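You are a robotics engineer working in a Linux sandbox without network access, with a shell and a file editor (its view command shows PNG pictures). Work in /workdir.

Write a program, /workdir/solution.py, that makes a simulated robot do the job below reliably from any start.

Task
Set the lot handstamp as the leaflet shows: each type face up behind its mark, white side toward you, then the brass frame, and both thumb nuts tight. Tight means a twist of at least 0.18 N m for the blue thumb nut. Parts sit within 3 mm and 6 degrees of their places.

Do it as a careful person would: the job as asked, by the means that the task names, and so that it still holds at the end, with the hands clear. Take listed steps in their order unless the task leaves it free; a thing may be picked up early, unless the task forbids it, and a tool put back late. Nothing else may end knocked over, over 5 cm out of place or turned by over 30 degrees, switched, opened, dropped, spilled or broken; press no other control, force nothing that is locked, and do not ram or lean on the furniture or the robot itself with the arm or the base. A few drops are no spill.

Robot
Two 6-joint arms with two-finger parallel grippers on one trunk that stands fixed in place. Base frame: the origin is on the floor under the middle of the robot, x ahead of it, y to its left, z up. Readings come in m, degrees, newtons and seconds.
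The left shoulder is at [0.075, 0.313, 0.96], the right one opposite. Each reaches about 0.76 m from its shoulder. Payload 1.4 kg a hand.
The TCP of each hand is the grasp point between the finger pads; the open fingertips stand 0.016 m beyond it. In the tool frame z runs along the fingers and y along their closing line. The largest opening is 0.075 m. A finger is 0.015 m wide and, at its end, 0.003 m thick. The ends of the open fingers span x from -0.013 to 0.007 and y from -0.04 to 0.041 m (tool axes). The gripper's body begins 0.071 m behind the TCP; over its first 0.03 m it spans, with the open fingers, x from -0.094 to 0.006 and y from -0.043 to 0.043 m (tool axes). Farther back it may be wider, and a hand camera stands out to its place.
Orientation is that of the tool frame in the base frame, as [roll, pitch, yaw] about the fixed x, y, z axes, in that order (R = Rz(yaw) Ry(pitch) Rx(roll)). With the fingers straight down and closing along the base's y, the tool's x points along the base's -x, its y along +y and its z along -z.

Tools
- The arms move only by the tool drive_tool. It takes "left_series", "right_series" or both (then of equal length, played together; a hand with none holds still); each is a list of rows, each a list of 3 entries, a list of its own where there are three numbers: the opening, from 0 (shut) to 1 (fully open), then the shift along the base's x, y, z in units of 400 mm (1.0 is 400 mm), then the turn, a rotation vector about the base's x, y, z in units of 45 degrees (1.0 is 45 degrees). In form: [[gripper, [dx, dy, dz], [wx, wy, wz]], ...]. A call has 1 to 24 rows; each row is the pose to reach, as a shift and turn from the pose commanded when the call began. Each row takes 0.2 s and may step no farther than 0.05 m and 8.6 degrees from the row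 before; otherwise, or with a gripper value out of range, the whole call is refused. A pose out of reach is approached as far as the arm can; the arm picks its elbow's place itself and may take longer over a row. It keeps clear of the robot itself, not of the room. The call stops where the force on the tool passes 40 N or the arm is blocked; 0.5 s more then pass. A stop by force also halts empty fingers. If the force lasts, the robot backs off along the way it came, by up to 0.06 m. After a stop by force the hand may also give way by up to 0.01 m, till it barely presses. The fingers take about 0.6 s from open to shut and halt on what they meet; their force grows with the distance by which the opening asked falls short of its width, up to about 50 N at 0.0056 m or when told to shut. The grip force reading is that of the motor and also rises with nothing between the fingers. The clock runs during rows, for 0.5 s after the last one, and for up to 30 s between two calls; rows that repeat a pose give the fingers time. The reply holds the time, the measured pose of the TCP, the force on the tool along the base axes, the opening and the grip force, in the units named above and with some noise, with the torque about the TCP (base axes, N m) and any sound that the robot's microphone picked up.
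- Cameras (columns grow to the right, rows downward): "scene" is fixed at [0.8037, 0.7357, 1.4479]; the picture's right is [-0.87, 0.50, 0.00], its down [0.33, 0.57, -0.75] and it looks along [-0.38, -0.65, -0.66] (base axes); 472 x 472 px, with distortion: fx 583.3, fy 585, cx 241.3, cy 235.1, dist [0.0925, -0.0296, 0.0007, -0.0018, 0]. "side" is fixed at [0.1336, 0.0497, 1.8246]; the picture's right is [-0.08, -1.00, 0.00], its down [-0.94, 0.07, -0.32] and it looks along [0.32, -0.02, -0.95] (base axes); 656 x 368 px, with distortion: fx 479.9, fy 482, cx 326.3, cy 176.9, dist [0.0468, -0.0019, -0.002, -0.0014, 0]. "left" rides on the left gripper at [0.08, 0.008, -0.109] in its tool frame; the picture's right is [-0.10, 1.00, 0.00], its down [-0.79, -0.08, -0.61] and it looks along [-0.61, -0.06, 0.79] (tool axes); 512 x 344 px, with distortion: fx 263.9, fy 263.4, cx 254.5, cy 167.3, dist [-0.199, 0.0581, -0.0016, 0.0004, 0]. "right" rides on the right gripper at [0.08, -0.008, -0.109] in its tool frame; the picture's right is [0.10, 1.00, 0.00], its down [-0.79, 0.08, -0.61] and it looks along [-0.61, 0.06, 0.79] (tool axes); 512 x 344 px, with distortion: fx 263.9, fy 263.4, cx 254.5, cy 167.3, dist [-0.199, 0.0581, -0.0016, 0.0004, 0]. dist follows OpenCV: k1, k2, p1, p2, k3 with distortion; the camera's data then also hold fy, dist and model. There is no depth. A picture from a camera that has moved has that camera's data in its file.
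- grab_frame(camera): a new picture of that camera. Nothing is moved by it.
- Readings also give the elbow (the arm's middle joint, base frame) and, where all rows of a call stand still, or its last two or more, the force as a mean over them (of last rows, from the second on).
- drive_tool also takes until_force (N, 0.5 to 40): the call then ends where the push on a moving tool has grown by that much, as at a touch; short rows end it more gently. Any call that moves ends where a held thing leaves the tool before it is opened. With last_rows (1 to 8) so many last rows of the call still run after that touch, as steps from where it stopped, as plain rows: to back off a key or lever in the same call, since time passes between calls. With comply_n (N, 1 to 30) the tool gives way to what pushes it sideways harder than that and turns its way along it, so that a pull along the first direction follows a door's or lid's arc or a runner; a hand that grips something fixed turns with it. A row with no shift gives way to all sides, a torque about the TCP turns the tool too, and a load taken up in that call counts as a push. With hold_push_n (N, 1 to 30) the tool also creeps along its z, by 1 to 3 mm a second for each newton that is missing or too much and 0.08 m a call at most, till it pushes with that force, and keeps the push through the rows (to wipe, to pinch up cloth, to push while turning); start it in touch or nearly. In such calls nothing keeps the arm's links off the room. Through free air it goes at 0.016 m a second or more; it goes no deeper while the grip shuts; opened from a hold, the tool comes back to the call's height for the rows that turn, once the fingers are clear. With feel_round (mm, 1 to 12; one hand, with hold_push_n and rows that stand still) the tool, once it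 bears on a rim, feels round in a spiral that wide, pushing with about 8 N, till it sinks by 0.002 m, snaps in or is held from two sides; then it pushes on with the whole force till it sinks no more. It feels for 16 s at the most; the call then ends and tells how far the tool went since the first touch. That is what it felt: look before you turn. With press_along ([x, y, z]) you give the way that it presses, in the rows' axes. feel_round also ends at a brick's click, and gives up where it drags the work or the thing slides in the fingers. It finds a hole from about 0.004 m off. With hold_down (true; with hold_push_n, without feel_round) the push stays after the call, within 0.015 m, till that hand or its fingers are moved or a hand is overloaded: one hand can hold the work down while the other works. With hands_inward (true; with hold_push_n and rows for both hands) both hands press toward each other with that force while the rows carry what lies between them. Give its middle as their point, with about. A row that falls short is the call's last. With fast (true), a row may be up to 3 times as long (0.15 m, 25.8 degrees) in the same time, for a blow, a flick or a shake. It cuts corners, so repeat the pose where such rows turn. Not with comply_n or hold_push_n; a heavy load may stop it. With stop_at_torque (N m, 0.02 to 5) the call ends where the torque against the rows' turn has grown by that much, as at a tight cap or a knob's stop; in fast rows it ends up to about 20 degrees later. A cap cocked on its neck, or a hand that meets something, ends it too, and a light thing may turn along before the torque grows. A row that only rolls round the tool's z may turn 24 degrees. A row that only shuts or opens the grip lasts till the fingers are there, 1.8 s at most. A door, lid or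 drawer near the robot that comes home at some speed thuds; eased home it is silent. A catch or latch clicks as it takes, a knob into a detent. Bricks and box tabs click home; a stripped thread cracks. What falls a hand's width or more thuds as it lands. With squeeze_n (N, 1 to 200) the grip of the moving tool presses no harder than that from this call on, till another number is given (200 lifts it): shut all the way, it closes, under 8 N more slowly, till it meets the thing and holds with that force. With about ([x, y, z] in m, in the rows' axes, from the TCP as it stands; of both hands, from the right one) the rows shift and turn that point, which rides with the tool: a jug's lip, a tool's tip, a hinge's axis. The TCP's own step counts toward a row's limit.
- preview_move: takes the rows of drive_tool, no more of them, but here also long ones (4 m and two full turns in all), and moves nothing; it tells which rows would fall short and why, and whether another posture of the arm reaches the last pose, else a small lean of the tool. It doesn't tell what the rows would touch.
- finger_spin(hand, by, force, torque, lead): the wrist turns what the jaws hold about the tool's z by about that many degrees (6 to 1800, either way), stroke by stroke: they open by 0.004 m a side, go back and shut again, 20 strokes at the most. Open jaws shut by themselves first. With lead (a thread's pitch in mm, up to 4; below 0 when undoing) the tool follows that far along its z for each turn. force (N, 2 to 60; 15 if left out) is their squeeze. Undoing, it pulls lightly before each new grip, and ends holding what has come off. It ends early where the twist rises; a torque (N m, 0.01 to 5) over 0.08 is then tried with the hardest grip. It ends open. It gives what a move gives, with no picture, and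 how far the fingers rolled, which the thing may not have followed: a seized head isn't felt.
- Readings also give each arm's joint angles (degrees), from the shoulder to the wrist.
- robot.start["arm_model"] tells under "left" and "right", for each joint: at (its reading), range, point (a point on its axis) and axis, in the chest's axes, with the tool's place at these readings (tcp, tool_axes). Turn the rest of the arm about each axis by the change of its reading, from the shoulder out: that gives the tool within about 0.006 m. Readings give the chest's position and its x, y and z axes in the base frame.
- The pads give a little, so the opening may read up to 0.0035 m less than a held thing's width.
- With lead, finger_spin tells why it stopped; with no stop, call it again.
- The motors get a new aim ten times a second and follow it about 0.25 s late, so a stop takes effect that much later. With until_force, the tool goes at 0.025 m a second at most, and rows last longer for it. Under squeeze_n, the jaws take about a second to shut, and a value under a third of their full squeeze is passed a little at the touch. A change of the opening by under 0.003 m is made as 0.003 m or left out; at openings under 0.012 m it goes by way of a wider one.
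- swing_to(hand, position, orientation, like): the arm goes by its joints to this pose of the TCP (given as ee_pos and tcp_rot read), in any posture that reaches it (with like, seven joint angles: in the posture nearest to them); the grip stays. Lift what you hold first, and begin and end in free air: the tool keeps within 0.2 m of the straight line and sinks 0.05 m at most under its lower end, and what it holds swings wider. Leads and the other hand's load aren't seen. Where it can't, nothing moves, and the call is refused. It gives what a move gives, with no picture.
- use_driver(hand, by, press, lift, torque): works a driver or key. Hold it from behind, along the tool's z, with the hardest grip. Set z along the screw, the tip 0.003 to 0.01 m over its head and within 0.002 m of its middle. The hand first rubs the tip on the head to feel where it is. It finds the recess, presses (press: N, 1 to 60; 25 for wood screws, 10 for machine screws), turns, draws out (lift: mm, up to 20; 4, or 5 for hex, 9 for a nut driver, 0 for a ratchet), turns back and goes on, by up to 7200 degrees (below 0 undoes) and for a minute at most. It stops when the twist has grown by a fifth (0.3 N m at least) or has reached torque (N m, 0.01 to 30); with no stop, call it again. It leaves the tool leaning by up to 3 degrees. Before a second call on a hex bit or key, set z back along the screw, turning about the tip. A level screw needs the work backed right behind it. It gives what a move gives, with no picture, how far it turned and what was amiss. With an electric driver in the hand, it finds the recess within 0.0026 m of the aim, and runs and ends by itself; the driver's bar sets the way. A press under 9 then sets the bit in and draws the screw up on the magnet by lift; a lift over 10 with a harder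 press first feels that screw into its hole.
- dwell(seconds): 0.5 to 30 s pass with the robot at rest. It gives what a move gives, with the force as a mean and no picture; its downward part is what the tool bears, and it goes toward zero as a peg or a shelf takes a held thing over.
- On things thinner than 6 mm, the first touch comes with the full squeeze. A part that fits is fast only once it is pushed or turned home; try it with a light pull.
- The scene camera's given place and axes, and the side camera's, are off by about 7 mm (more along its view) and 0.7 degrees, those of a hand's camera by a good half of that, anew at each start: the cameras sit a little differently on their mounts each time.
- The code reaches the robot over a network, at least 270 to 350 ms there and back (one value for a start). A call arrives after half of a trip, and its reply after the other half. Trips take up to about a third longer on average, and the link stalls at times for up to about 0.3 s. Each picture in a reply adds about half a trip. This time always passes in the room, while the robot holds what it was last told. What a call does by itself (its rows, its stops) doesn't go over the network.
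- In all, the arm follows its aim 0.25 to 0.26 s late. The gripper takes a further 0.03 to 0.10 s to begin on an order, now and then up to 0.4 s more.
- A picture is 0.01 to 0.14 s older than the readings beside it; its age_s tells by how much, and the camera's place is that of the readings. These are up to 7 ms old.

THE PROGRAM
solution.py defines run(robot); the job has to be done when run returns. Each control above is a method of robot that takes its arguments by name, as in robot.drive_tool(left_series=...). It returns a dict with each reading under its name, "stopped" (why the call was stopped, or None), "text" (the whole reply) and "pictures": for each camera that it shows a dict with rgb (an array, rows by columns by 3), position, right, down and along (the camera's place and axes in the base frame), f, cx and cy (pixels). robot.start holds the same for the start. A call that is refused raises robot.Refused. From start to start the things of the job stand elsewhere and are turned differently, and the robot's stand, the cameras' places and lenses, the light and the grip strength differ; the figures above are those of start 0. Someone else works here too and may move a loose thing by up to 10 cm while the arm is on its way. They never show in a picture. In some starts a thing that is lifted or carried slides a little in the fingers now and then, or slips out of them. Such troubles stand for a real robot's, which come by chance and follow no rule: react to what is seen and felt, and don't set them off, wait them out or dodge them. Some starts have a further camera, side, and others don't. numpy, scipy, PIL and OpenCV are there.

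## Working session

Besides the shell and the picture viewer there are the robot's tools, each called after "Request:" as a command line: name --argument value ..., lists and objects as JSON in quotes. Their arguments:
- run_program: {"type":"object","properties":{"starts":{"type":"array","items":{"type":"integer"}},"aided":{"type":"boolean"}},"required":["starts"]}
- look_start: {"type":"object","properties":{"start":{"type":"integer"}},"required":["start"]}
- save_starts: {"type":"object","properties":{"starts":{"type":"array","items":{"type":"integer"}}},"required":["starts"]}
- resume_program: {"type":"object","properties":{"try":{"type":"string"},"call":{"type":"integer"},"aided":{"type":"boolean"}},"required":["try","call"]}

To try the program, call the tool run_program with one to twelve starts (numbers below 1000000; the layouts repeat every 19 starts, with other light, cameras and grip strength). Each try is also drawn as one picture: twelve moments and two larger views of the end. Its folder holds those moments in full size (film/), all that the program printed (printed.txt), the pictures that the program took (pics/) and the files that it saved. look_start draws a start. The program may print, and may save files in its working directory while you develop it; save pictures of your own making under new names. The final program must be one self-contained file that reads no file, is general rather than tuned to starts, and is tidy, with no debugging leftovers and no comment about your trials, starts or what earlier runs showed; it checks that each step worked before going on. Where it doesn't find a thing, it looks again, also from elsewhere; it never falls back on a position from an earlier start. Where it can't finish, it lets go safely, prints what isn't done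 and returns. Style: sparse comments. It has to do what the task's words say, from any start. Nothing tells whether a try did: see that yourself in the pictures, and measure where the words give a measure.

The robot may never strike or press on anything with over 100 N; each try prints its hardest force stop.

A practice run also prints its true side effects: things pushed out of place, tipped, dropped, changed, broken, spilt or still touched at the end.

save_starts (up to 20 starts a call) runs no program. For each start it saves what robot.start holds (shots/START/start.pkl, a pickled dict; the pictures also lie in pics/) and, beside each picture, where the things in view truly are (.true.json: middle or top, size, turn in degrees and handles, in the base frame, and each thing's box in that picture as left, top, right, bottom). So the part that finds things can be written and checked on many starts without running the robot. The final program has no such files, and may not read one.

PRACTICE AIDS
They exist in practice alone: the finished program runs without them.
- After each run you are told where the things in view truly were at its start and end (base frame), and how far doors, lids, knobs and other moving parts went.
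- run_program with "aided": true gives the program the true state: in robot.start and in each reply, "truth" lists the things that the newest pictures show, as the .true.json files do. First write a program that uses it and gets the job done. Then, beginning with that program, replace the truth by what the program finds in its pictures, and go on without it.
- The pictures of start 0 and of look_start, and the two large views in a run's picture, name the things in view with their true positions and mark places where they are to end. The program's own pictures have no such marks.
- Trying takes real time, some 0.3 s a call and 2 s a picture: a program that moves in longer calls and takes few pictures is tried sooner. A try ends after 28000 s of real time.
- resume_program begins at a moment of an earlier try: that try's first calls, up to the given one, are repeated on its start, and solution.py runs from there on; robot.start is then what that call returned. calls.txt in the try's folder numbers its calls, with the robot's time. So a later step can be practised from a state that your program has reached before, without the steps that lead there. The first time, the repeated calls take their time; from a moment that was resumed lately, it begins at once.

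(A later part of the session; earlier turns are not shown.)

```bash
cd /workdir; sed -n 120,500p tmp/list.txt | sed 's/\[0.014, 0.024, 0.036\]//; s/\[0.722, 0.75.\]//; s/\[0.027, 0.027, 0.013\]//; s/ type//; s/figure //; s/letter //' | grep -v 'flap' | awk '/START/{printf "\n%s:",$0;next}{gsub(/ +/," ");printf "%s;",$0}'
```

```text
 t [0.383, -0.311, 0.74] -90.0 ;
START 5: blue thumb nut [0.453, -0.295, 0.728] -90.0 [0.722, 0.735]; blue thumb nut [0.471, -0.35, 0.728] -124.0 [0.722, 0.735]; brass clamp frame [0.543, -0.313, 0.738] [0.221, 0.04, 0.008] -90.0 [0.734, 0.742]; four [0.445, 0.058, 0.74] 176.0 ; nine [0.383, 0.205, 0.74] -90.0 ; one [0.383, -0.317, 0.74] -90.0 ; seven [0.445, 0.117, 0.74] -90.0 ; three [0.445, 0.161, 0.74] -90.0 ; two [0.383, 0.117, 0.74] -90.0 ; handstamp block [0.428, -0.1, 0.744] [0.225, 0.05, 0.044] -90.0 [0.722, 0.765]; f [0.383, -0.273, 0.74] -90.0 ; l [0.383, 0.073, 0.74] -90.0 ; o [0.383, -0.405, 0.74] -90.0 ; t [0.383, -0.361, 0.74] -90.0 ;
START 6: blue thumb nut [0.453, -0.365, 0.728] -90.0 [0.722, 0.735]; blue thumb nut [0.453, -0.295, 0.728] -90.0 [0.722, 0.735]; brass clamp frame [0.543, -0.313, 0.738] [0.221, 0.04, 0.008] -90.0 [0.734, 0.742]; four [0.445, 0.073, 0.74] -90.0 ; nine [0.383, 0.205, 0.74] -90.0 ; seven [0.445, 0.117, 0.74] -90.0 ; three [0.445, 0.161, 0.74] -90.0 ; two [0.383, 0.117, 0.74] -90.0 ; l [0.383, 0.073, 0.74] -90.0 ; o [0.383, -0.405, 0.74] -90.0 ; t [0.383, -0.361, 0.74] -90.0 ; packing carton [0.53, 0.365, 0.773] [0.168, 0.118, 0.127] -90.0 [0.71, 0.837];
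START 7: blue thumb nut [0.441, -0.283, 0.728] 105.0 [0.722, 0.735]; blue thumb nut [0.453, -0.365, 0.728] -90.0 [0.722, 0.735]; brass clamp frame [0.543, -0.313, 0.738] [0.221, 0.04, 0.008] -90.0 [0.734, 0.742]; four [0.445, 0.073, 0.74] -90.0 ; nine [0.383, 0.205, 0.74] -90.0 ; seven [0.445, 0.117, 0.74] -90.0 ; three [0.445, 0.161, 0.74] -90.0 ; two [0.383, 0.117, 0.74] -90.0 ; l [0.383, 0.073, 0.74] -90.0 ; o [0.383, -0.405, 0.74] -90.0 ; t [0.383, -0.361, 0.74] -90.0 ; packing carton [0.53, 0.365, 0.773] [0.168, 0.118, 0.127] -90.0 [0.71, 0.837];
START 8: blue thumb nut [0.503, -0.145, 0.728] -90.0 [0.722, 0.735]; blue thumb nut [0.514, -0.21, 0.728] -145.0 [0.722, 0.735]; brass clamp frame [0.593, -0.163, 0.738] [0.221, 0.04, 0.008] -90.0 [0.734, 0.742]; five [0.495, 0.355, 0.74] -90.0 ; four [0.495, 0.223, 0.74] -90.0 ; nine [0.43, 0.369, 0.74] 12.0 ; seven [0.495, 0.267, 0.74] -90.0 ; three [0.495, 0.311, 0.74] -90.0 ; two [0.433, 0.267, 0.74] -90.0 ; handstamp block [0.478, 0.05, 0.744] [0.225, 0.05, 0.044] -90.0 [0.722, 0.765]; e [0.433, 0.311, 0.74] -90.0 ; l [0.433, 0.223, 0.74] -90.0 ; o [0.433, -0.255, 0.74] -90.0 ; t [0.433, -0.211, 0.74] -90.0 ; stamp board [0.544, 0.05, 0.722] [0.66, 0.282, 0.024] -90.0 [0.71, 0.734]; stamp leaflet [0.61, 0.168, 0.867] [0.42, 0.136, 0.29] -90.0 [0.722, 1.012];
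START 9: blue thumb nut [0.453, -0.315, 0.728] -90.0 [0.722, 0.735]; blue thumb nut [0.466, -0.232, 0.728] -134.0 [0.722, 0.735]; brass clamp frame [0.543, -0.263, 0.738] [0.221, 0.04, 0.008] -90.0 [0.734, 0.742]; four [0.445, 0.123, 0.74] -90.0 ; nine [0.383, 0.255, 0.74] -90.0 ; one [0.383, -0.267, 0.74] -90.0 ; seven [0.445, 0.167, 0.74] -90.0 ; three [0.445, 0.211, 0.74] -90.0 ; two [0.383, 0.167, 0.74] -90.0 ; f [0.383, -0.223, 0.74] -90.0 ; l [0.383, 0.123, 0.74] -90.0 ; o [0.383, -0.355, 0.74] -90.0 ; t [0.383, -0.311, 0.74] -90.0 ;
START 10: blue thumb nut [0.448, -0.176, 0.728] 29.0 [0.722, 0.735]; blue thumb nut [0.453, -0.265, 0.728] -90.0 [0.722, 0.735]; brass clamp frame [0.543, -0.213, 0.738] [0.221, 0.04, 0.008] -90.0 [0.734, 0.742]; five [0.445, 0.305, 0.74] -90.0 ; four [0.445, 0.173, 0.74] -90.0 ; nine [0.383, 0.305, 0.74] -90.0 ; one [0.383, -0.217, 0.74] -90.0 ; seven [0.445, 0.217, 0.74] -90.0 ; three [0.445, 0.261, 0.74] -90.0 ; two [0.383, 0.217, 0.74] -90.0 ; e [0.383, 0.261, 0.74] -90.0 ; f [0.383, -0.173, 0.74] -90.0 ; l [0.383, 0.173, 0.74] -90.0 ; o [0.383, -0.305, 0.74] -90.0 ; t [0.383, -0.261, 0.74] -90.0 ; stamp leaflet [0.56, 0.118, 0.867] [0.42, 0.136, 0.29] -90.0 [0.722, 1.012];
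START 11: blue thumb nut [0.553, -0.295, 0.728] -90.0 [0.722, 0.735]; blue thumb nut [0.564, -0.378, 0.728] 149.0 [0.722, 0.735]; brass clamp frame [0.643, -0.313, 0.738] [0.221, 0.04, 0.008] -90.0 [0.734, 0.742]; four [0.545, 0.073, 0.74] -90.0 ; nine [0.483, 0.205, 0.74] -90.0 ; one [0.483, -0.317, 0.74] -90.0 ; seven [0.545, 0.117, 0.74] -90.0 ; three [0.545, 0.161, 0.74] -90.0 ; two [0.483, 0.117, 0.74] -90.0 ; e [0.483, 0.161, 0.74] -90.0 ; l [0.483, 0.073, 0.74] -90.0 ; o [0.483, -0.405, 0.74] -90.0 ; t [0.483, -0.361, 0.74] -90.0 ;
START 12: blue thumb nut [0.553, -0.265, 0.728] -90.0 [0.722, 0.735]; blue thumb nut [0.553, -0.195, 0.728] -90.0 [0.722, 0.735]; brass clamp frame [0.643, -0.213, 0.738] [0.221, 0.04, 0.008] -90.0 [0.734, 0.742]; four [0.545, 0.173, 0.74] -90.0 ; nine [0.483, 0.305, 0.74] -90.0 ; one [0.483, -0.217, 0.74] -90.0 ; seven [0.545, 0.217, 0.74] -90.0 ; three [0.545, 0.261, 0.74] -90.0 ; two [0.483, 0.217, 0.74] -90.0 ; e [0.483, 0.261, 0.74] -90.0 ; l [0.483, 0.173, 0.74] -90.0 ; o [0.483, -0.305, 0.74] -90.0 ; t [0.483, -0.261, 0.74] -90.0 ;
START 13: blue thumb nut [0.54, -0.156, 0.728] -29.0 [0.722, 0.735]; blue thumb nut [0.553, -0.215, 0.728] -90.0 [0.722, 0.735]; brass clamp frame [0.643, -0.163, 0.738] [0.221, 0.04, 0.008] -90.0 [0.734, 0.742]; five [0.545, 0.355, 0.74] -90.0 ; four [0.545, 0.223, 0.74] -90.0 ; nine [0.483, 0.355, 0.74] -90.0 ; one [0.483, -0.167, 0.74] -90.0 ; seven [0.545, 0.267, 0.74] -90.0 ; three [0.545, 0.311, 0.74] -90.0 ; two [0.483, 0.267, 0.74] -90.0 ; e [0.483, 0.311, 0.74] -90.0 ; l [0.483, 0.223, 0.74] -90.0 ; o [0.483, -0.264, 0.74] 34.0 ; t [0.483, -0.211, 0.74] -90.0 ;
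START 14: blue thumb nut [0.553, -0.215, 0.728] -90.0 [0.722, 0.735]; blue thumb nut [0.573, -0.163, 0.728] -83.0 [0.722, 0.735]; brass clamp frame [0.643, -0.163, 0.738] [0.221, 0.04, 0.008] -90.0 [0.734, 0.742]; five [0.545, 0.355, 0.74] -90.0 ; four [0.545, 0.223, 0.74] -90.0 ; nine [0.483, 0.355, 0.74] -90.0 ; seven [0.545, 0.267, 0.74] -90.0 ; three [0.545, 0.311, 0.74] -90.0 ; two [0.483, 0.267, 0.74] -90.0 ; e [0.483, 0.311, 0.74] -90.0 ; l [0.483, 0.223, 0.74] -90.0 ; o [0.483, -0.255, 0.74] -90.0 ; t [0.483, -0.211, 0.74] -90.0 ;
START 15: blue thumb nut [0.503, -0.265, 0.728] -90.0 [0.722, 0.735]; blue thumb nut [0.503, -0.195, 0.728] -90.0 [0.722, 0.735]; brass clamp frame [0.593, -0.213, 0.738] [0.221, 0.04, 0.008] -90.0 [0.734, 0.742]; five [0.495, 0.305, 0.74] -90.0 ; four [0.495, 0.173, 0.74] -90.0 ; nine [0.433, 0.305, 0.74] -90.0 ; seven [0.495, 0.217, 0.74] -90.0 ; three [0.495, 0.261, 0.74] -90.0 ; two [0.433, 0.217, 0.74] -90.0 ; handstamp block [0.478, 0.0, 0.744] [0.225, 0.05, 0.044] -90.0 [0.722, 0.765]; e [0.433, 0.261, 0.74] -90.0 ; l [0.433, 0.173, 0.74] -90.0 ; o [0.433, -0.305, 0.74] -90.0 ; t [0.433, -0.261, 0.74] -90.0 ; stamp leaflet [0.61, 0.118, 0.867] [0.42, 0.136, 0.29] -90.0 [0.722, 1.012];
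START 16: blue thumb nut [0.545, -0.173, 0.728] 131.0 [0.722, 0.735]; blue thumb nut [0.553, -0.095, 0.728] -90.0 [0.722, 0.735]; brass clamp frame [0.643, -0.113, 0.738] [0.221, 0.04, 0.008] -90.0 [0.734, 0.742]; five [0.545, 0.405, 0.74] -90.0 ; four [0.545, 0.273, 0.74] -90.0 ; nine [0.483, 0.405, 0.74] -90.0 ; one [0.483, -0.117, 0.74] -90.0 ; seven [0.545, 0.317, 0.74] -90.0 ; three [0.545, 0.361, 0.74] -90.0 ; two [0.483, 0.317, 0.74] -90.0 ; e [0.483, 0.361, 0.74] -90.0 ; l [0.483, 0.257, 0.741] 107.0 [0.723, 0.759]; o [0.483, -0.205, 0.74] -90.0 ; t [0.483, -0.161, 0.74] -90.0 ;
START 17: blue thumb nut [0.503, -0.215, 0.728] -90.0 [0.722, 0.735]; blue thumb nut [0.503, -0.145, 0.728] -90.0 [0.722, 0.735]; brass clamp frame [0.593, -0.163, 0.738] [0.221, 0.04, 0.008] -90.0 [0.734, 0.742]; five [0.495, 0.355, 0.74] -90.0 ; four [0.495, 0.223, 0.74] -90.0 ; nine [0.433, 0.355, 0.74] -90.0 ; seven [0.495, 0.267, 0.74] -90.0 ; three [0.495, 0.311, 0.74] -90.0 ; two [0.433, 0.267, 0.74] -90.0 ; e [0.433, 0.311, 0.74] -90.0 ; l [0.433, 0.223, 0.74] -90.0 ; o [0.433, -0.255, 0.74] -90.0 ; t [0.433, -0.211, 0.74] -90.0 ;
START 18: blue thumb nut [0.503, -0.215, 0.728] -90.0 [0.722, 0.735]; blue thumb nut [0.503, -0.145, 0.728] -90.0 [0.722, 0.735]; brass clamp frame [0.593, -0.163, 0.738] [0.221, 0.04, 0.008] -90.0 [0.734, 0.742]; five [0.495, 0.355, 0.74] -90.0 ; four [0.495, 0.223, 0.74] -90.0 ; nine [0.433, 0.355, 0.74] -90.0 ; seven [0.495, 0.267, 0.74] -90.0 ; three [0.495, 0.311, 0.74] -90.0 ; two [0.433, 0.267, 0.74] -90.0 ; e [0.433, 0.311, 0.74] -90.0 ; l [0.433, 0.223, 0.74] -90.0 ; o [0.433, -0.255, 0.74] -90.0 ; t [0.433, -0.211, 0.74] -90.0 ;
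```

View /workdir/tmp/m_scene_0.png

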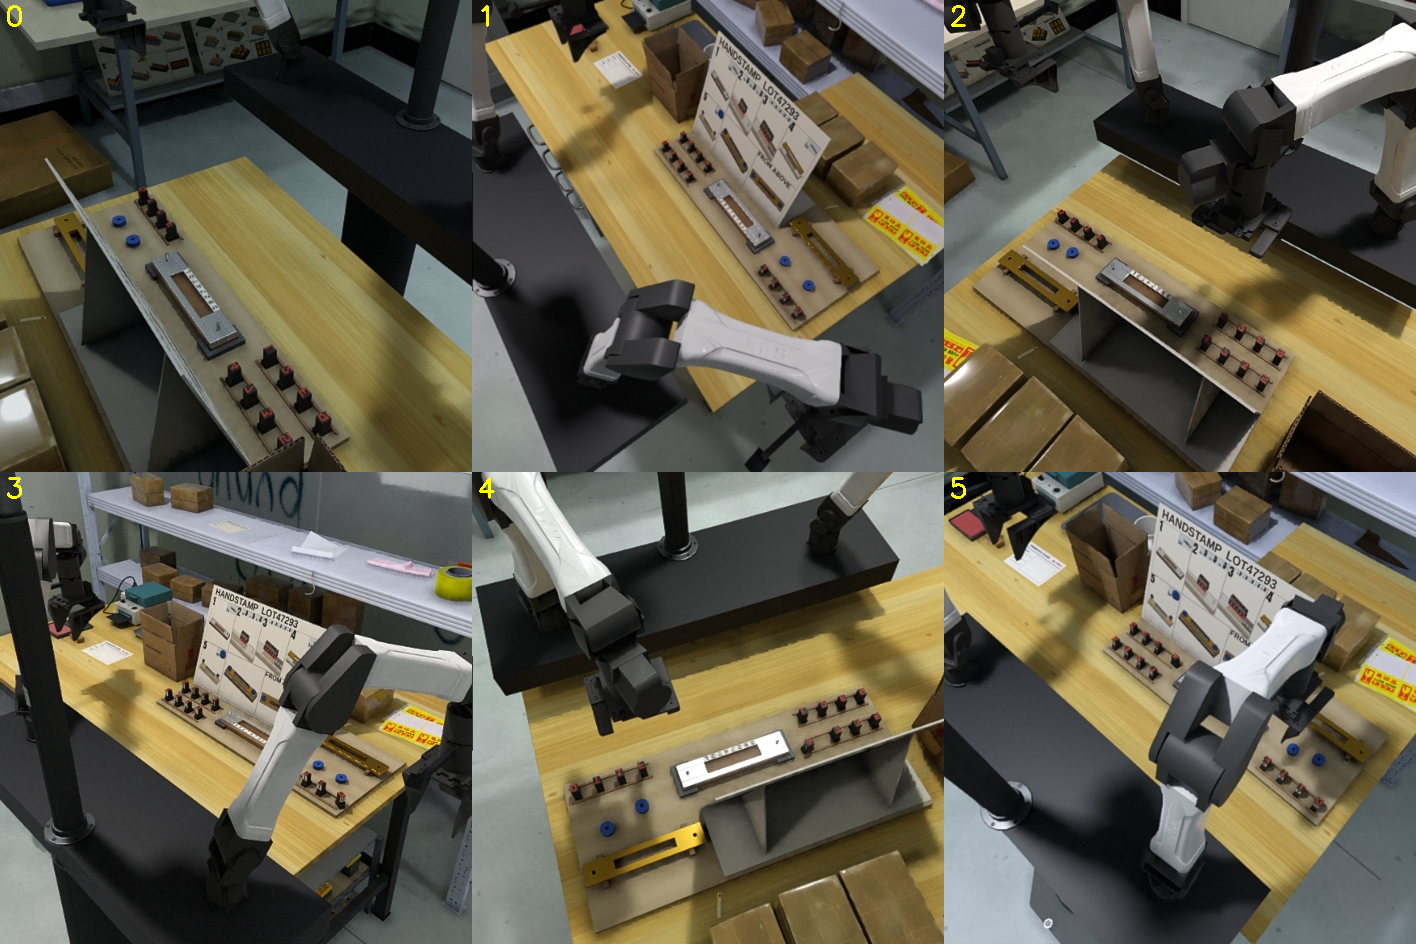

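View /workdir/tmp/m_side_0.png

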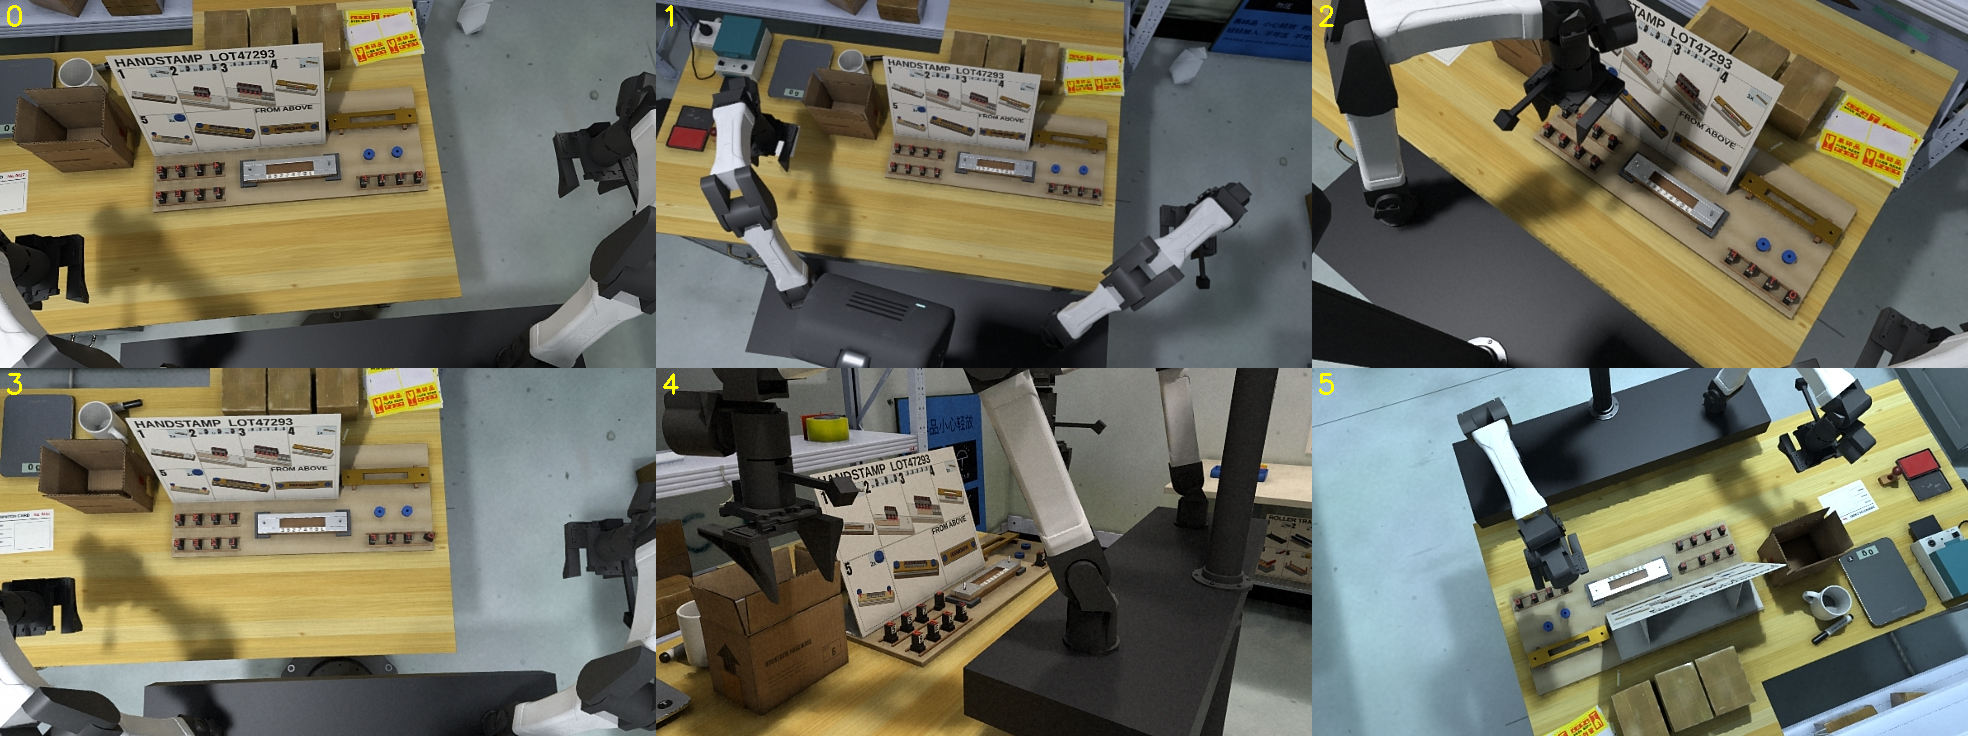

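```bash
cd /workdir; cat > solution.py <<'E'
import numpy as np, cv2, json, pickle
from scipy.spatial.transform import Rotation as Rot

def run(robot):
    last=robot.start
    n=[0]
    def snap(cam,name):
        r=robot.grab_frame(camera=cam)
        p=r['pictures'][cam]
        pickle.dump({k:v for k,v in r.items()},open(f'{name}.pkl','wb'))
        cv2.imwrite(f'{name}.png',p['rgb'][:,:,::-1])
        return r
    def swing(h,p,o):
        try:
            r=robot.swing_to(hand=h,position=list(p),orientation=list(o))
            print(h,p,o,'->',r[h+'_ee_pos'],r[h+'_tcp_rot'],r['clock'],r['stopped'],list(r.get('pictures',{})))
            return r
        except robot.Refused as e:
            print('refused',p,o,e)
    print(robot.start.keys())
    r=swing('left',[0.40,0.30,1.0],[180,-40,180]); print(r['text']); snap('left','a0')
    swing('left',[0.50,0.32,0.93],[180,40,180]); snap('left','a1')
    swing('left',[0.52,0.22,0.93],[180,40,180]); snap('left','a2')
    swing('left',[0.52,0.12,0.93],[180,40,180]); snap('left','a3')
    swing('left',[0.52,0.12,0.86],[180,35,180]); snap('left','a4')
    swing('left',[0.52,0.22,0.86],[180,35,180]); snap('left','a5')
    swing('left',[0.52,0.32,0.86],[180,35,180]); snap('left','a6')
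    swing('left',[0.49,0.34,0.82],[180,0,180]); snap('left','a7')
    swing('left',[0.50,0.10,0.82],[180,0,180]); snap('left','a8')
    r=swing('left',[0.35,0.34,0.95],[180,0,180])
    swing('right',[0.47,-0.13,0.85],[180,0,180]); snap('right','b0')
    swing('right',[0.58,-0.13,0.85],[180,0,180]); snap('right','b1')
    r=swing('right',[0.50,0.1,0.85],[180,0,180]); r=snap('right','b2')
    print(r['text']); print(r.get('truth'))
E
```

```text
(no output)
```

Request:
run_program --starts '[0]' --aided true

```text
start 0: the program crashed; ended at 0 s after 1 calls; force stops 0; side effects: none; picture: runs/003_start0/film.png
truly, at the start (base frame, m): figure nine type middle [0.483, 0.405, 0.74], turned -90.0 degrees; figure two type middle [0.483, 0.317, 0.74], turned -90.0 degrees; letter l type middle [0.483, 0.273, 0.74], turned -90.0 degrees; figure three type middle [0.545, 0.361, 0.74], turned -90.0 degrees; figure seven type middle [0.545, 0.317, 0.74], turned -90.0 degrees; figure four type middle [0.545, 0.273, 0.74], turned -90.0 degrees; letter t type middle [0.483, -0.161, 0.74], turned -90.0 degrees; letter o type middle [0.483, -0.205, 0.74], turned -90.0 degrees; brass clamp frame middle [0.643, -0.113, 0.738], turned -90.0 degrees; blue thumb nut middle [0.553, -0.095, 0.728], turned -90.0 degrees; blue thumb nut middle [0.553, -0.165, 0.728], turned -90.0 degrees; packing carton front flap middle [0.57, 0.565, 0.87], turned to 6.0 degrees (shut -90.0, open 60.0); letter e type middle [0.483, 0.361, 0.74], turned -90.0 degrees; figure five type middle [0.545, 0.405, 0.74], turned -90.0 degrees; packing carton right flap middle [0.63, 0.48, 0.866], turned to 5.0 degrees (shut -90.0, open 60.0); figure one type middle [0.483, -0.117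, 0.74], turned -90.0 degrees
truly, at the end (base frame, m): figure nine type middle [0.483, 0.405, 0.74], turned -90.0 degrees; figure two type middle [0.483, 0.317, 0.74], turned -90.0 degrees; letter l type middle [0.483, 0.273, 0.74], turned -90.0 degrees; figure three type middle [0.545, 0.361, 0.74], turned -90.0 degrees; figure seven type middle [0.545, 0.317, 0.74], turned -90.0 degrees; figure four type middle [0.545, 0.273, 0.74], turned -90.0 degrees; letter t type middle [0.483, -0.161, 0.74], turned -90.0 degrees; letter o type middle [0.483, -0.205, 0.74], turned -90.0 degrees; brass clamp frame middle [0.643, -0.113, 0.738], turned -90.0 degrees; blue thumb nut middle [0.553, -0.095, 0.728], turned -90.0 degrees; blue thumb nut middle [0.553, -0.165, 0.728], turned -90.0 degrees; packing carton front flap middle [0.57, 0.565, 0.87], turned to 6.0 degrees (shut -90.0, open 60.0); letter e type middle [0.483, 0.361, 0.74], turned -90.0 degrees; figure five type middle [0.545, 0.405, 0.74], turned -90.0 degrees; packing carton right flap middle [0.63, 0.48, 0.866], turned to 5.0 degrees (shut -90.0, open 60.0); figure one type middle [0.483, -0.117, 0.74], turned -90.0 degrees
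truly, parts that move: packing carton front flap turns from -90 (shut) to 60 (open) degrees: 6 at the start, 6 to 6 on the way, 6 at the end; packing carton right flap turns from -90 (shut) to 60 (open) degrees: 5 at the start, 5 to 5 on the way, 5 at the end
dict_keys(['stopped', 'text', 'clock', 'left_ee_pos', 'left_tcp_rot', 'left_contact_force', 'left_wrist_torque', 'left_opening', 'left_finger_force', 'left_joint angles', 'left_elbow', 'right_ee_pos', 'right_tcp_rot', 'right_contact_force', 'right_wrist_torque', 'right_opening', 'right_finger_force', 'right_joint angles', 'right_elbow', 'chest position', 'chest axes', 'truth', 'pictures', 'arm_model'])
refused [0.4, 0.3, 1.0] [180, -40, 180] it found no way there; nothing moved
Traceback (most recent call last):
  File "solution.py", line 21, in run
    r=swing('left',[0.40,0.30,1.0],[180,-40,180]); print(r['text']); snap('left','a0')
                                                         ~^^^^^^^^
TypeError: 'NoneType' object is not subscriptable
```

```bash
cd /workdir; sed -i "s/r=swing('left',\[0.40,0.30,1.0\],\[180,-40,180\]); print(r\['text'\])/r=swing('left',[0.40,0.30,1.0],[180,30,180]); print(r and r['text'])/" solution.py; grep -n "a0" solution.py
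```

```text
21:    r=swing('left',[0.40,0.30,1.0],[180,30,180]); print(r and r['text']); snap('left','a0')
```

Request:
run_program --starts '[0]' --aided true

```text
start 0: the program ran to its end; ended at 21 s after 25 calls; force stops 0; side effects: none; picture: runs/004_start0/film.png
truly, at the start (base frame, m): figure nine type middle [0.483, 0.405, 0.74], turned -90.0 degrees; figure two type middle [0.483, 0.317, 0.74], turned -90.0 degrees; letter l type middle [0.483, 0.273, 0.74], turned -90.0 degrees; figure three type middle [0.545, 0.361, 0.74], turned -90.0 degrees; figure seven type middle [0.545, 0.317, 0.74], turned -90.0 degrees; figure four type middle [0.545, 0.273, 0.74], turned -90.0 degrees; letter t type middle [0.483, -0.161, 0.74], turned -90.0 degrees; letter o type middle [0.483, -0.205, 0.74], turned -90.0 degrees; brass clamp frame middle [0.643, -0.113, 0.738], turned -90.0 degrees; blue thumb nut middle [0.553, -0.095, 0.728], turned -90.0 degrees; blue thumb nut middle [0.553, -0.165, 0.728], turned -90.0 degrees; packing carton front flap middle [0.57, 0.565, 0.87], turned to 6.0 degrees (shut -90.0, open 60.0); letter e type middle [0.483, 0.361, 0.74], turned -90.0 degrees; figure five type middle [0.545, 0.405, 0.74], turned -90.0 degrees; packing carton right flap middle [0.63, 0.48, 0.866], turned to 5.0 degrees (shut -90.0, open 60.0); figure one type middle [0.483, -0.117, 0.74], turned -90.0 degrees
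truly, at the end (base frame, m): figure nine type middle [0.483, 0.405, 0.74], turned -90.0 degrees; figure two type middle [0.483, 0.317, 0.74], turned -90.0 degrees; letter l type middle [0.483, 0.273, 0.74], turned -90.0 degrees; figure three type middle [0.545, 0.361, 0.74], turned -90.0 degrees; figure seven type middle [0.545, 0.317, 0.74], turned -90.0 degrees; figure four type middle [0.545, 0.273, 0.74], turned -90.0 degrees; letter t type middle [0.483, -0.161, 0.74], turned -90.0 degrees; letter o type middle [0.483, -0.205, 0.74], turned -90.0 degrees; brass clamp frame middle [0.643, -0.113, 0.738], turned -90.0 degrees; blue thumb nut middle [0.553, -0.095, 0.728], turned -90.0 degrees; blue thumb nut middle [0.553, -0.165, 0.728], turned -90.0 degrees; figure one type middle [0.483, -0.117, 0.74], turned -90.0 degrees; letter f type middle [0.483, -0.073, 0.74], turned -90.0 degrees; letter e type middle [0.483, 0.361, 0.74], turned -90.0 degrees; handstamp block middle [0.528, 0.1, 0.744], turned -90.0 degrees; figure five type middle [0.545, 0.405, 0.74], turned -90.0 degrees
truly, parts that move: packing carton front flap turns from -90 (shut) to 60 (open) degrees: 6 at the start, 6 to 6 on the way, 6 at the end; packing carton right flap turns from -90 (shut) to 60 (open) degrees: 5 at the start, 5 to 5 on the way, 5 at the end
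13, 0.85] [180, 0, 180] it found no way there; nothing moved
refused [0.5, 0.1, 0.85] [180, 0, 180] it found no way there; nothing moved
taken
[{'name': 'figure nine type', 'centre': [0.483, 0.405, 0.74], 'size': [0.014, 0.024, 0.036], 'yaw': -90.0, 'tilt': 0, 'foot_top_z': [0.722, 0.758]}, {'name': 'figure two type', 'centre': [0.483, 0.317, 0.74], 'size': [0.014, 0.024, 0.036], 'yaw': -90.0, 'tilt': 0, 'foot_top_z': [0.722, 0.758]}, {'name': 'letter l type', 'centre': [0.483, 0.273, 0.74], 'size': [0.014, 0.024, 0.036], 'yaw': -90.0, 'tilt': 0, 'foot_top_z': [0.722, 0.757]}, {'name': 'figure three type', 'centre': [0.545, 0.361, 0.74], 'size': [0.014, 0.024, 0.036], 'yaw': -90.0, 'tilt': 0, 'foot_top_z': [0.722, 0.758]}, {'name': 'figure seven type', 'centre': [0.545, 0.317, 0.74], 'size': [0.014, 0.024, 0.036], 'yaw': -90.0, 'tilt': 0, 'foot_top_z': [0.722, 0.757]}, {'name': 'figure four type', 'centre': [0.545, 0.273, 0.74], 'size': [0.014, 0.024, 0.036], 'yaw': -90.0, 'tilt': 0, 'foot_top_z': [0.722, 0.757]}, {'name': 'letter t type', 'centre': [0.483, -0.161, 0.74], 'size': [0.014, 0.024, 0.036], 'yaw': -90.0, 'tilt': 0, 'foot_top_z': [0.722, 0.757]}, {'name': 'letter o type', 'centre': [0.483, -0.205, 0.74], 'size': [0.014, 0.024, 0.036], 'yaw': -90.0, 'tilt': 0, 'foot_top_z': [0.722, 0.758]}, {'name': 'brass clamp frame', 'centre': [0.643, -0.113, 0.738], 'size': [0.221, 0.04, 0.008], 'yaw': -90.0, 'tilt': 0, 'foot_top_z': [0.734, 0.742]}, {'name': 'blue thumb nut', 'centre': [0.553, -0.095, 0.728], 'size': [0.027, 0.027, 0.013], 'yaw': -90.0, 'tilt': 0, 'foot_top_z': [0.722, 0.735]}, {'name': 'blue thumb nut', 'centre': [0.553, -0.165, 0.728], 'size': [0.027, 0.027, 0.013], 'yaw': -90.0, 'tilt': 0, 'foot_top_z': [0.722, 0.735]}, {'name': 'figure one type', 'centre':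 [0.483, -0.117, 0.74], 'size': [0.014, 0.024, 0.036], 'yaw': -90.0, 'tilt': 0, 'foot_top_z': [0.722, 0.757]}, {'name': 'letter f type', 'centre': [0.483, -0.073, 0.74], 'size': [0.014, 0.024, 0.036], 'yaw': -90.0, 'tilt': 0, 'foot_top_z': [0.722, 0.757]}, {'name': 'letter e type', 'centre': [0.483, 0.361, 0.74], 'size': [0.014, 0.024, 0.036], 'yaw': -90.0, 'tilt': 0, 'foot_top_z': [0.722, 0.757]}, {'name': 'handstamp block', 'centre': [0.528, 0.1, 0.744], 'size': [0.225, 0.05, 0.044], 'yaw': -90.0, 'tilt': 0, 'foot_top_z': [0.722, 0.765]}, {'name': 'figure five type', 'centre': [0.545, 0.405, 0.74], 'size': [0.014, 0.024, 0.036], 'yaw': -90.0, 'tilt': 0, 'foot_top_z': [0.722, 0.758]}]
```

```bash
cd /workdir; ls runs/004_start0 runs/004_start0/*/; cut -c1-220 runs/004_start0/printed.txt; cat runs/004_start0/calls.txt | head -30
```

```text
runs/004_start0:
a0.pkl
a0.png
a1.pkl
a1.png
a2.pkl
a2.png
a3.pkl
a3.png
a4.pkl
a4.png
a5.pkl
a5.png
a6.pkl
a6.png
a7.pkl
a7.png
a8.pkl
a8.png
b0.pkl
b0.png
b1.pkl
b1.png
b2.pkl
b2.png
calls.txt
film
film.png
pics
printed.txt
solution.py

runs/004_start0/film/:
00_0s.png
01_0s.png
02_6s.png
03_6s.png
04_6s.png
05_11s.png
06_11s.png
07_17s.png
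08_17s.png
09_17s.png
10_21s.png
11_21s.png

runs/004_start0/pics/:
000_left.json
000_left.png
000_right.json
000_right.png
000_scene.json
000_scene.png
000_side.json
000_side.png
002_left.json
002_left.png
004_left.json
004_left.png
006_left.json
006_left.png
009_left.json
009_left.png
011_left.json
011_left.png
013_left.json
013_left.png
015_left.json
015_left.png
018_left.json
018_left.png
020_left.json
020_left.png
024_right.json
024_right.png
026_right.json
026_right.png
028_right.json
028_right.png
dict_keys(['stopped', 'text', 'clock', 'left_ee_pos', 'left_tcp_rot', 'left_contact_force', 'left_wrist_torque', 'left_opening', 'left_finger_force', 'left_joint angles', 'left_elbow', 'right_ee_pos', 'right_tcp_rot', 'r
left [0.4, 0.3, 1.0] [180, 30, 180] -> [0.4002, 0.3018, 0.9981] [179.9, 29.3, 180.0] 1.4 None []
clock: 1.4
left_ee_pos: [0.4002, 0.3018, 0.9981]
left_tcp_rot: [179.9, 29.3, 180.0]
left_contact_force: [2.1, -0.6, 1.4]
left_wrist_torque: [0.02, 0.01, -0.04]
left_opening: 0.075
left_finger_force: 0.0
left_joint angles: [-0.3, -2.4, 0.0, 104.9, 48.2, 90.0, -0.2]
left_elbow: [0.069, 0.2999, 1.224]
right_ee_pos: [0.3608, -0.4727, 0.9446]
right_tcp_rot: [-179.1, 0.3, 179.9]
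right_contact_force: [0.4, 0.3, -0.2]
right_wrist_torque: [0.03, -0.05, 0.01]
right_opening: 0.075
right_finger_force: 0.0
right_joint angles: [-26.3, 24.9, 0.0, 82.1, 72.3, 90.7, -26.2]
right_elbow: [0.1769, -0.358, 1.2001]
chest position: [-0.0001, 0.0, 0.96]
chest axes: [[1.0, -0.0001, 0.0], [0.0001, 1.0, 0.0], [0.0, 0.0, 1.0]]
left [0.5, 0.32, 0.93] [180, 40, 180] -> [0.5006, 0.318, 0.9364] [179.9, 40.6, 179.8] 3.0 None []
left [0.52, 0.22, 0.93] [180, 40, 180] -> [0.5194, 0.2223, 0.9322] [-179.6, 40.5, 180.0] 4.6 None []
left [0.52, 0.12, 0.93] [180, 40, 180] -> [0.5192, 0.1214, 0.9329] [-179.4, 40.4, -180.0] 6.2 None []
left [0.52, 0.12, 0.86] [180, 35, 180] -> [0.5217, 0.1172, 0.8689] [-179.9, 36.0, 179.7] 7.7 None []
left [0.52, 0.22, 0.86] [180, 35, 180] -> [0.5199, 0.2194, 0.8556] [179.6, 34.2, -179.8] 9.3 None []
left [0.52, 0.32, 0.86] [180, 35, 180] -> [0.52, 0.3189, 0.8554] [179.8, 34.2, -179.7] 10.9 None []
left [0.49, 0.34, 0.82] [180, 0, 180] -> [0.4902, 0.3369, 0.824] [-179.8, 0.7, 179.9] 12.8 None []
left [0.5, 0.1, 0.82] [180, 0, 180] -> [0.5011, 0.0945, 0.8232] [-179.1, 0.9, 179.2] 14.8 None []
left [0.35, 0.34, 0.95] [180, 0, 180] -> [0.3524, 0.3391, 0.9486] [180.0, -0.5, 179.9] 17.0 None []
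right [0.47, -0.13, 0.85] [180, 0, 180] -> [0.4699, -0.1258, 0.8539] [179.5, 1.1, -179.3] 18.5 None []
refused [0.58, -0.13, 0.85] [180, 0, 180] it found no way there; nothing moved
refused [0.5, 0.1, 0.85] [180, 0, 180] it found no way there; nothing moved
taken
[{'name': 'figure nine type', 'centre': [0.483, 0.405, 0.74], 'size': [0.014, 0.024, 0.036], 'yaw': -90.0, 'tilt': 0, 'foot_top_z': [0.722, 0.758]}, {'name': 'figure two type', 'centre': [0.483, 0.317, 0.74], 'size': [0.
1 1.4 s swing_to
2 1.6 s grab_frame
3 3.0 s swing_to
4 3.3 s grab_frame
5 4.6 s swing_to
6 4.9 s grab_frame
7 6.2 s swing_to
8 6.5 s grab_frame
9 7.7 s swing_to
10 8.0 s grab_frame
11 9.3 s swing_to
12 9.6 s grab_frame
13 10.9 s swing_to
14 11.2 s grab_frame
15 12.8 s swing_to
16 13.2 s grab_frame
17 14.8 s swing_to
18 15.1 s grab_frame
19 17.0 s swing_to
20 18.5 s swing_to
21 18.8 s grab_frame
22 19.5 s grab_frame
23 20.3 s grab_frame
```

View /workdir/runs/004_start0/film.png

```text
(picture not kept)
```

```bash
cd /workdir; cat > tmp/mm.py <<'E'
import sys,cv2,numpy as np
# mm.py out cols scale rot files...
out,cols,sc,rot=sys.argv[1],int(sys.argv[2]),float(sys.argv[3]),int(sys.argv[4])
ims=[]
for f in sys.argv[5:]:
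    im=cv2.imread(f)
    if rot: im=im[::-1,::-1]
    im=cv2.resize(im,None,fx=sc,fy=sc,interpolation=cv2.INTER_CUBIC)
    cv2.putText(im,f.split('/')[-1],(5,18),0,0.55,(0,255,255),1)
    ims.append(im)
H=max(i.shape[0] for i in ims);W=max(i.shape[1] for i in ims)
rows=(len(ims)+cols-1)//cols
M=np.zeros((H*rows,W*cols,3),np.uint8)
for j,im in enumerate(ims): M[(j//cols)*H:(j//cols)*H+im.shape[0],(j%cols)*W:(j%cols)*W+im.shape[1]]=im
cv2.imwrite(out,M)
E
R=runs/004_start0; python3 tmp/mm.py tmp/v1.png 2 1.9 1 $R/a0.png $R/a1.png $R/a2.png $R/a3.png;  python3 tmp/mm.py tmp/v2.png 2 1.9 1 $R/a4.png $R/a6.png $R/a7.png $R/a8.png
```

```text
(no output)
```

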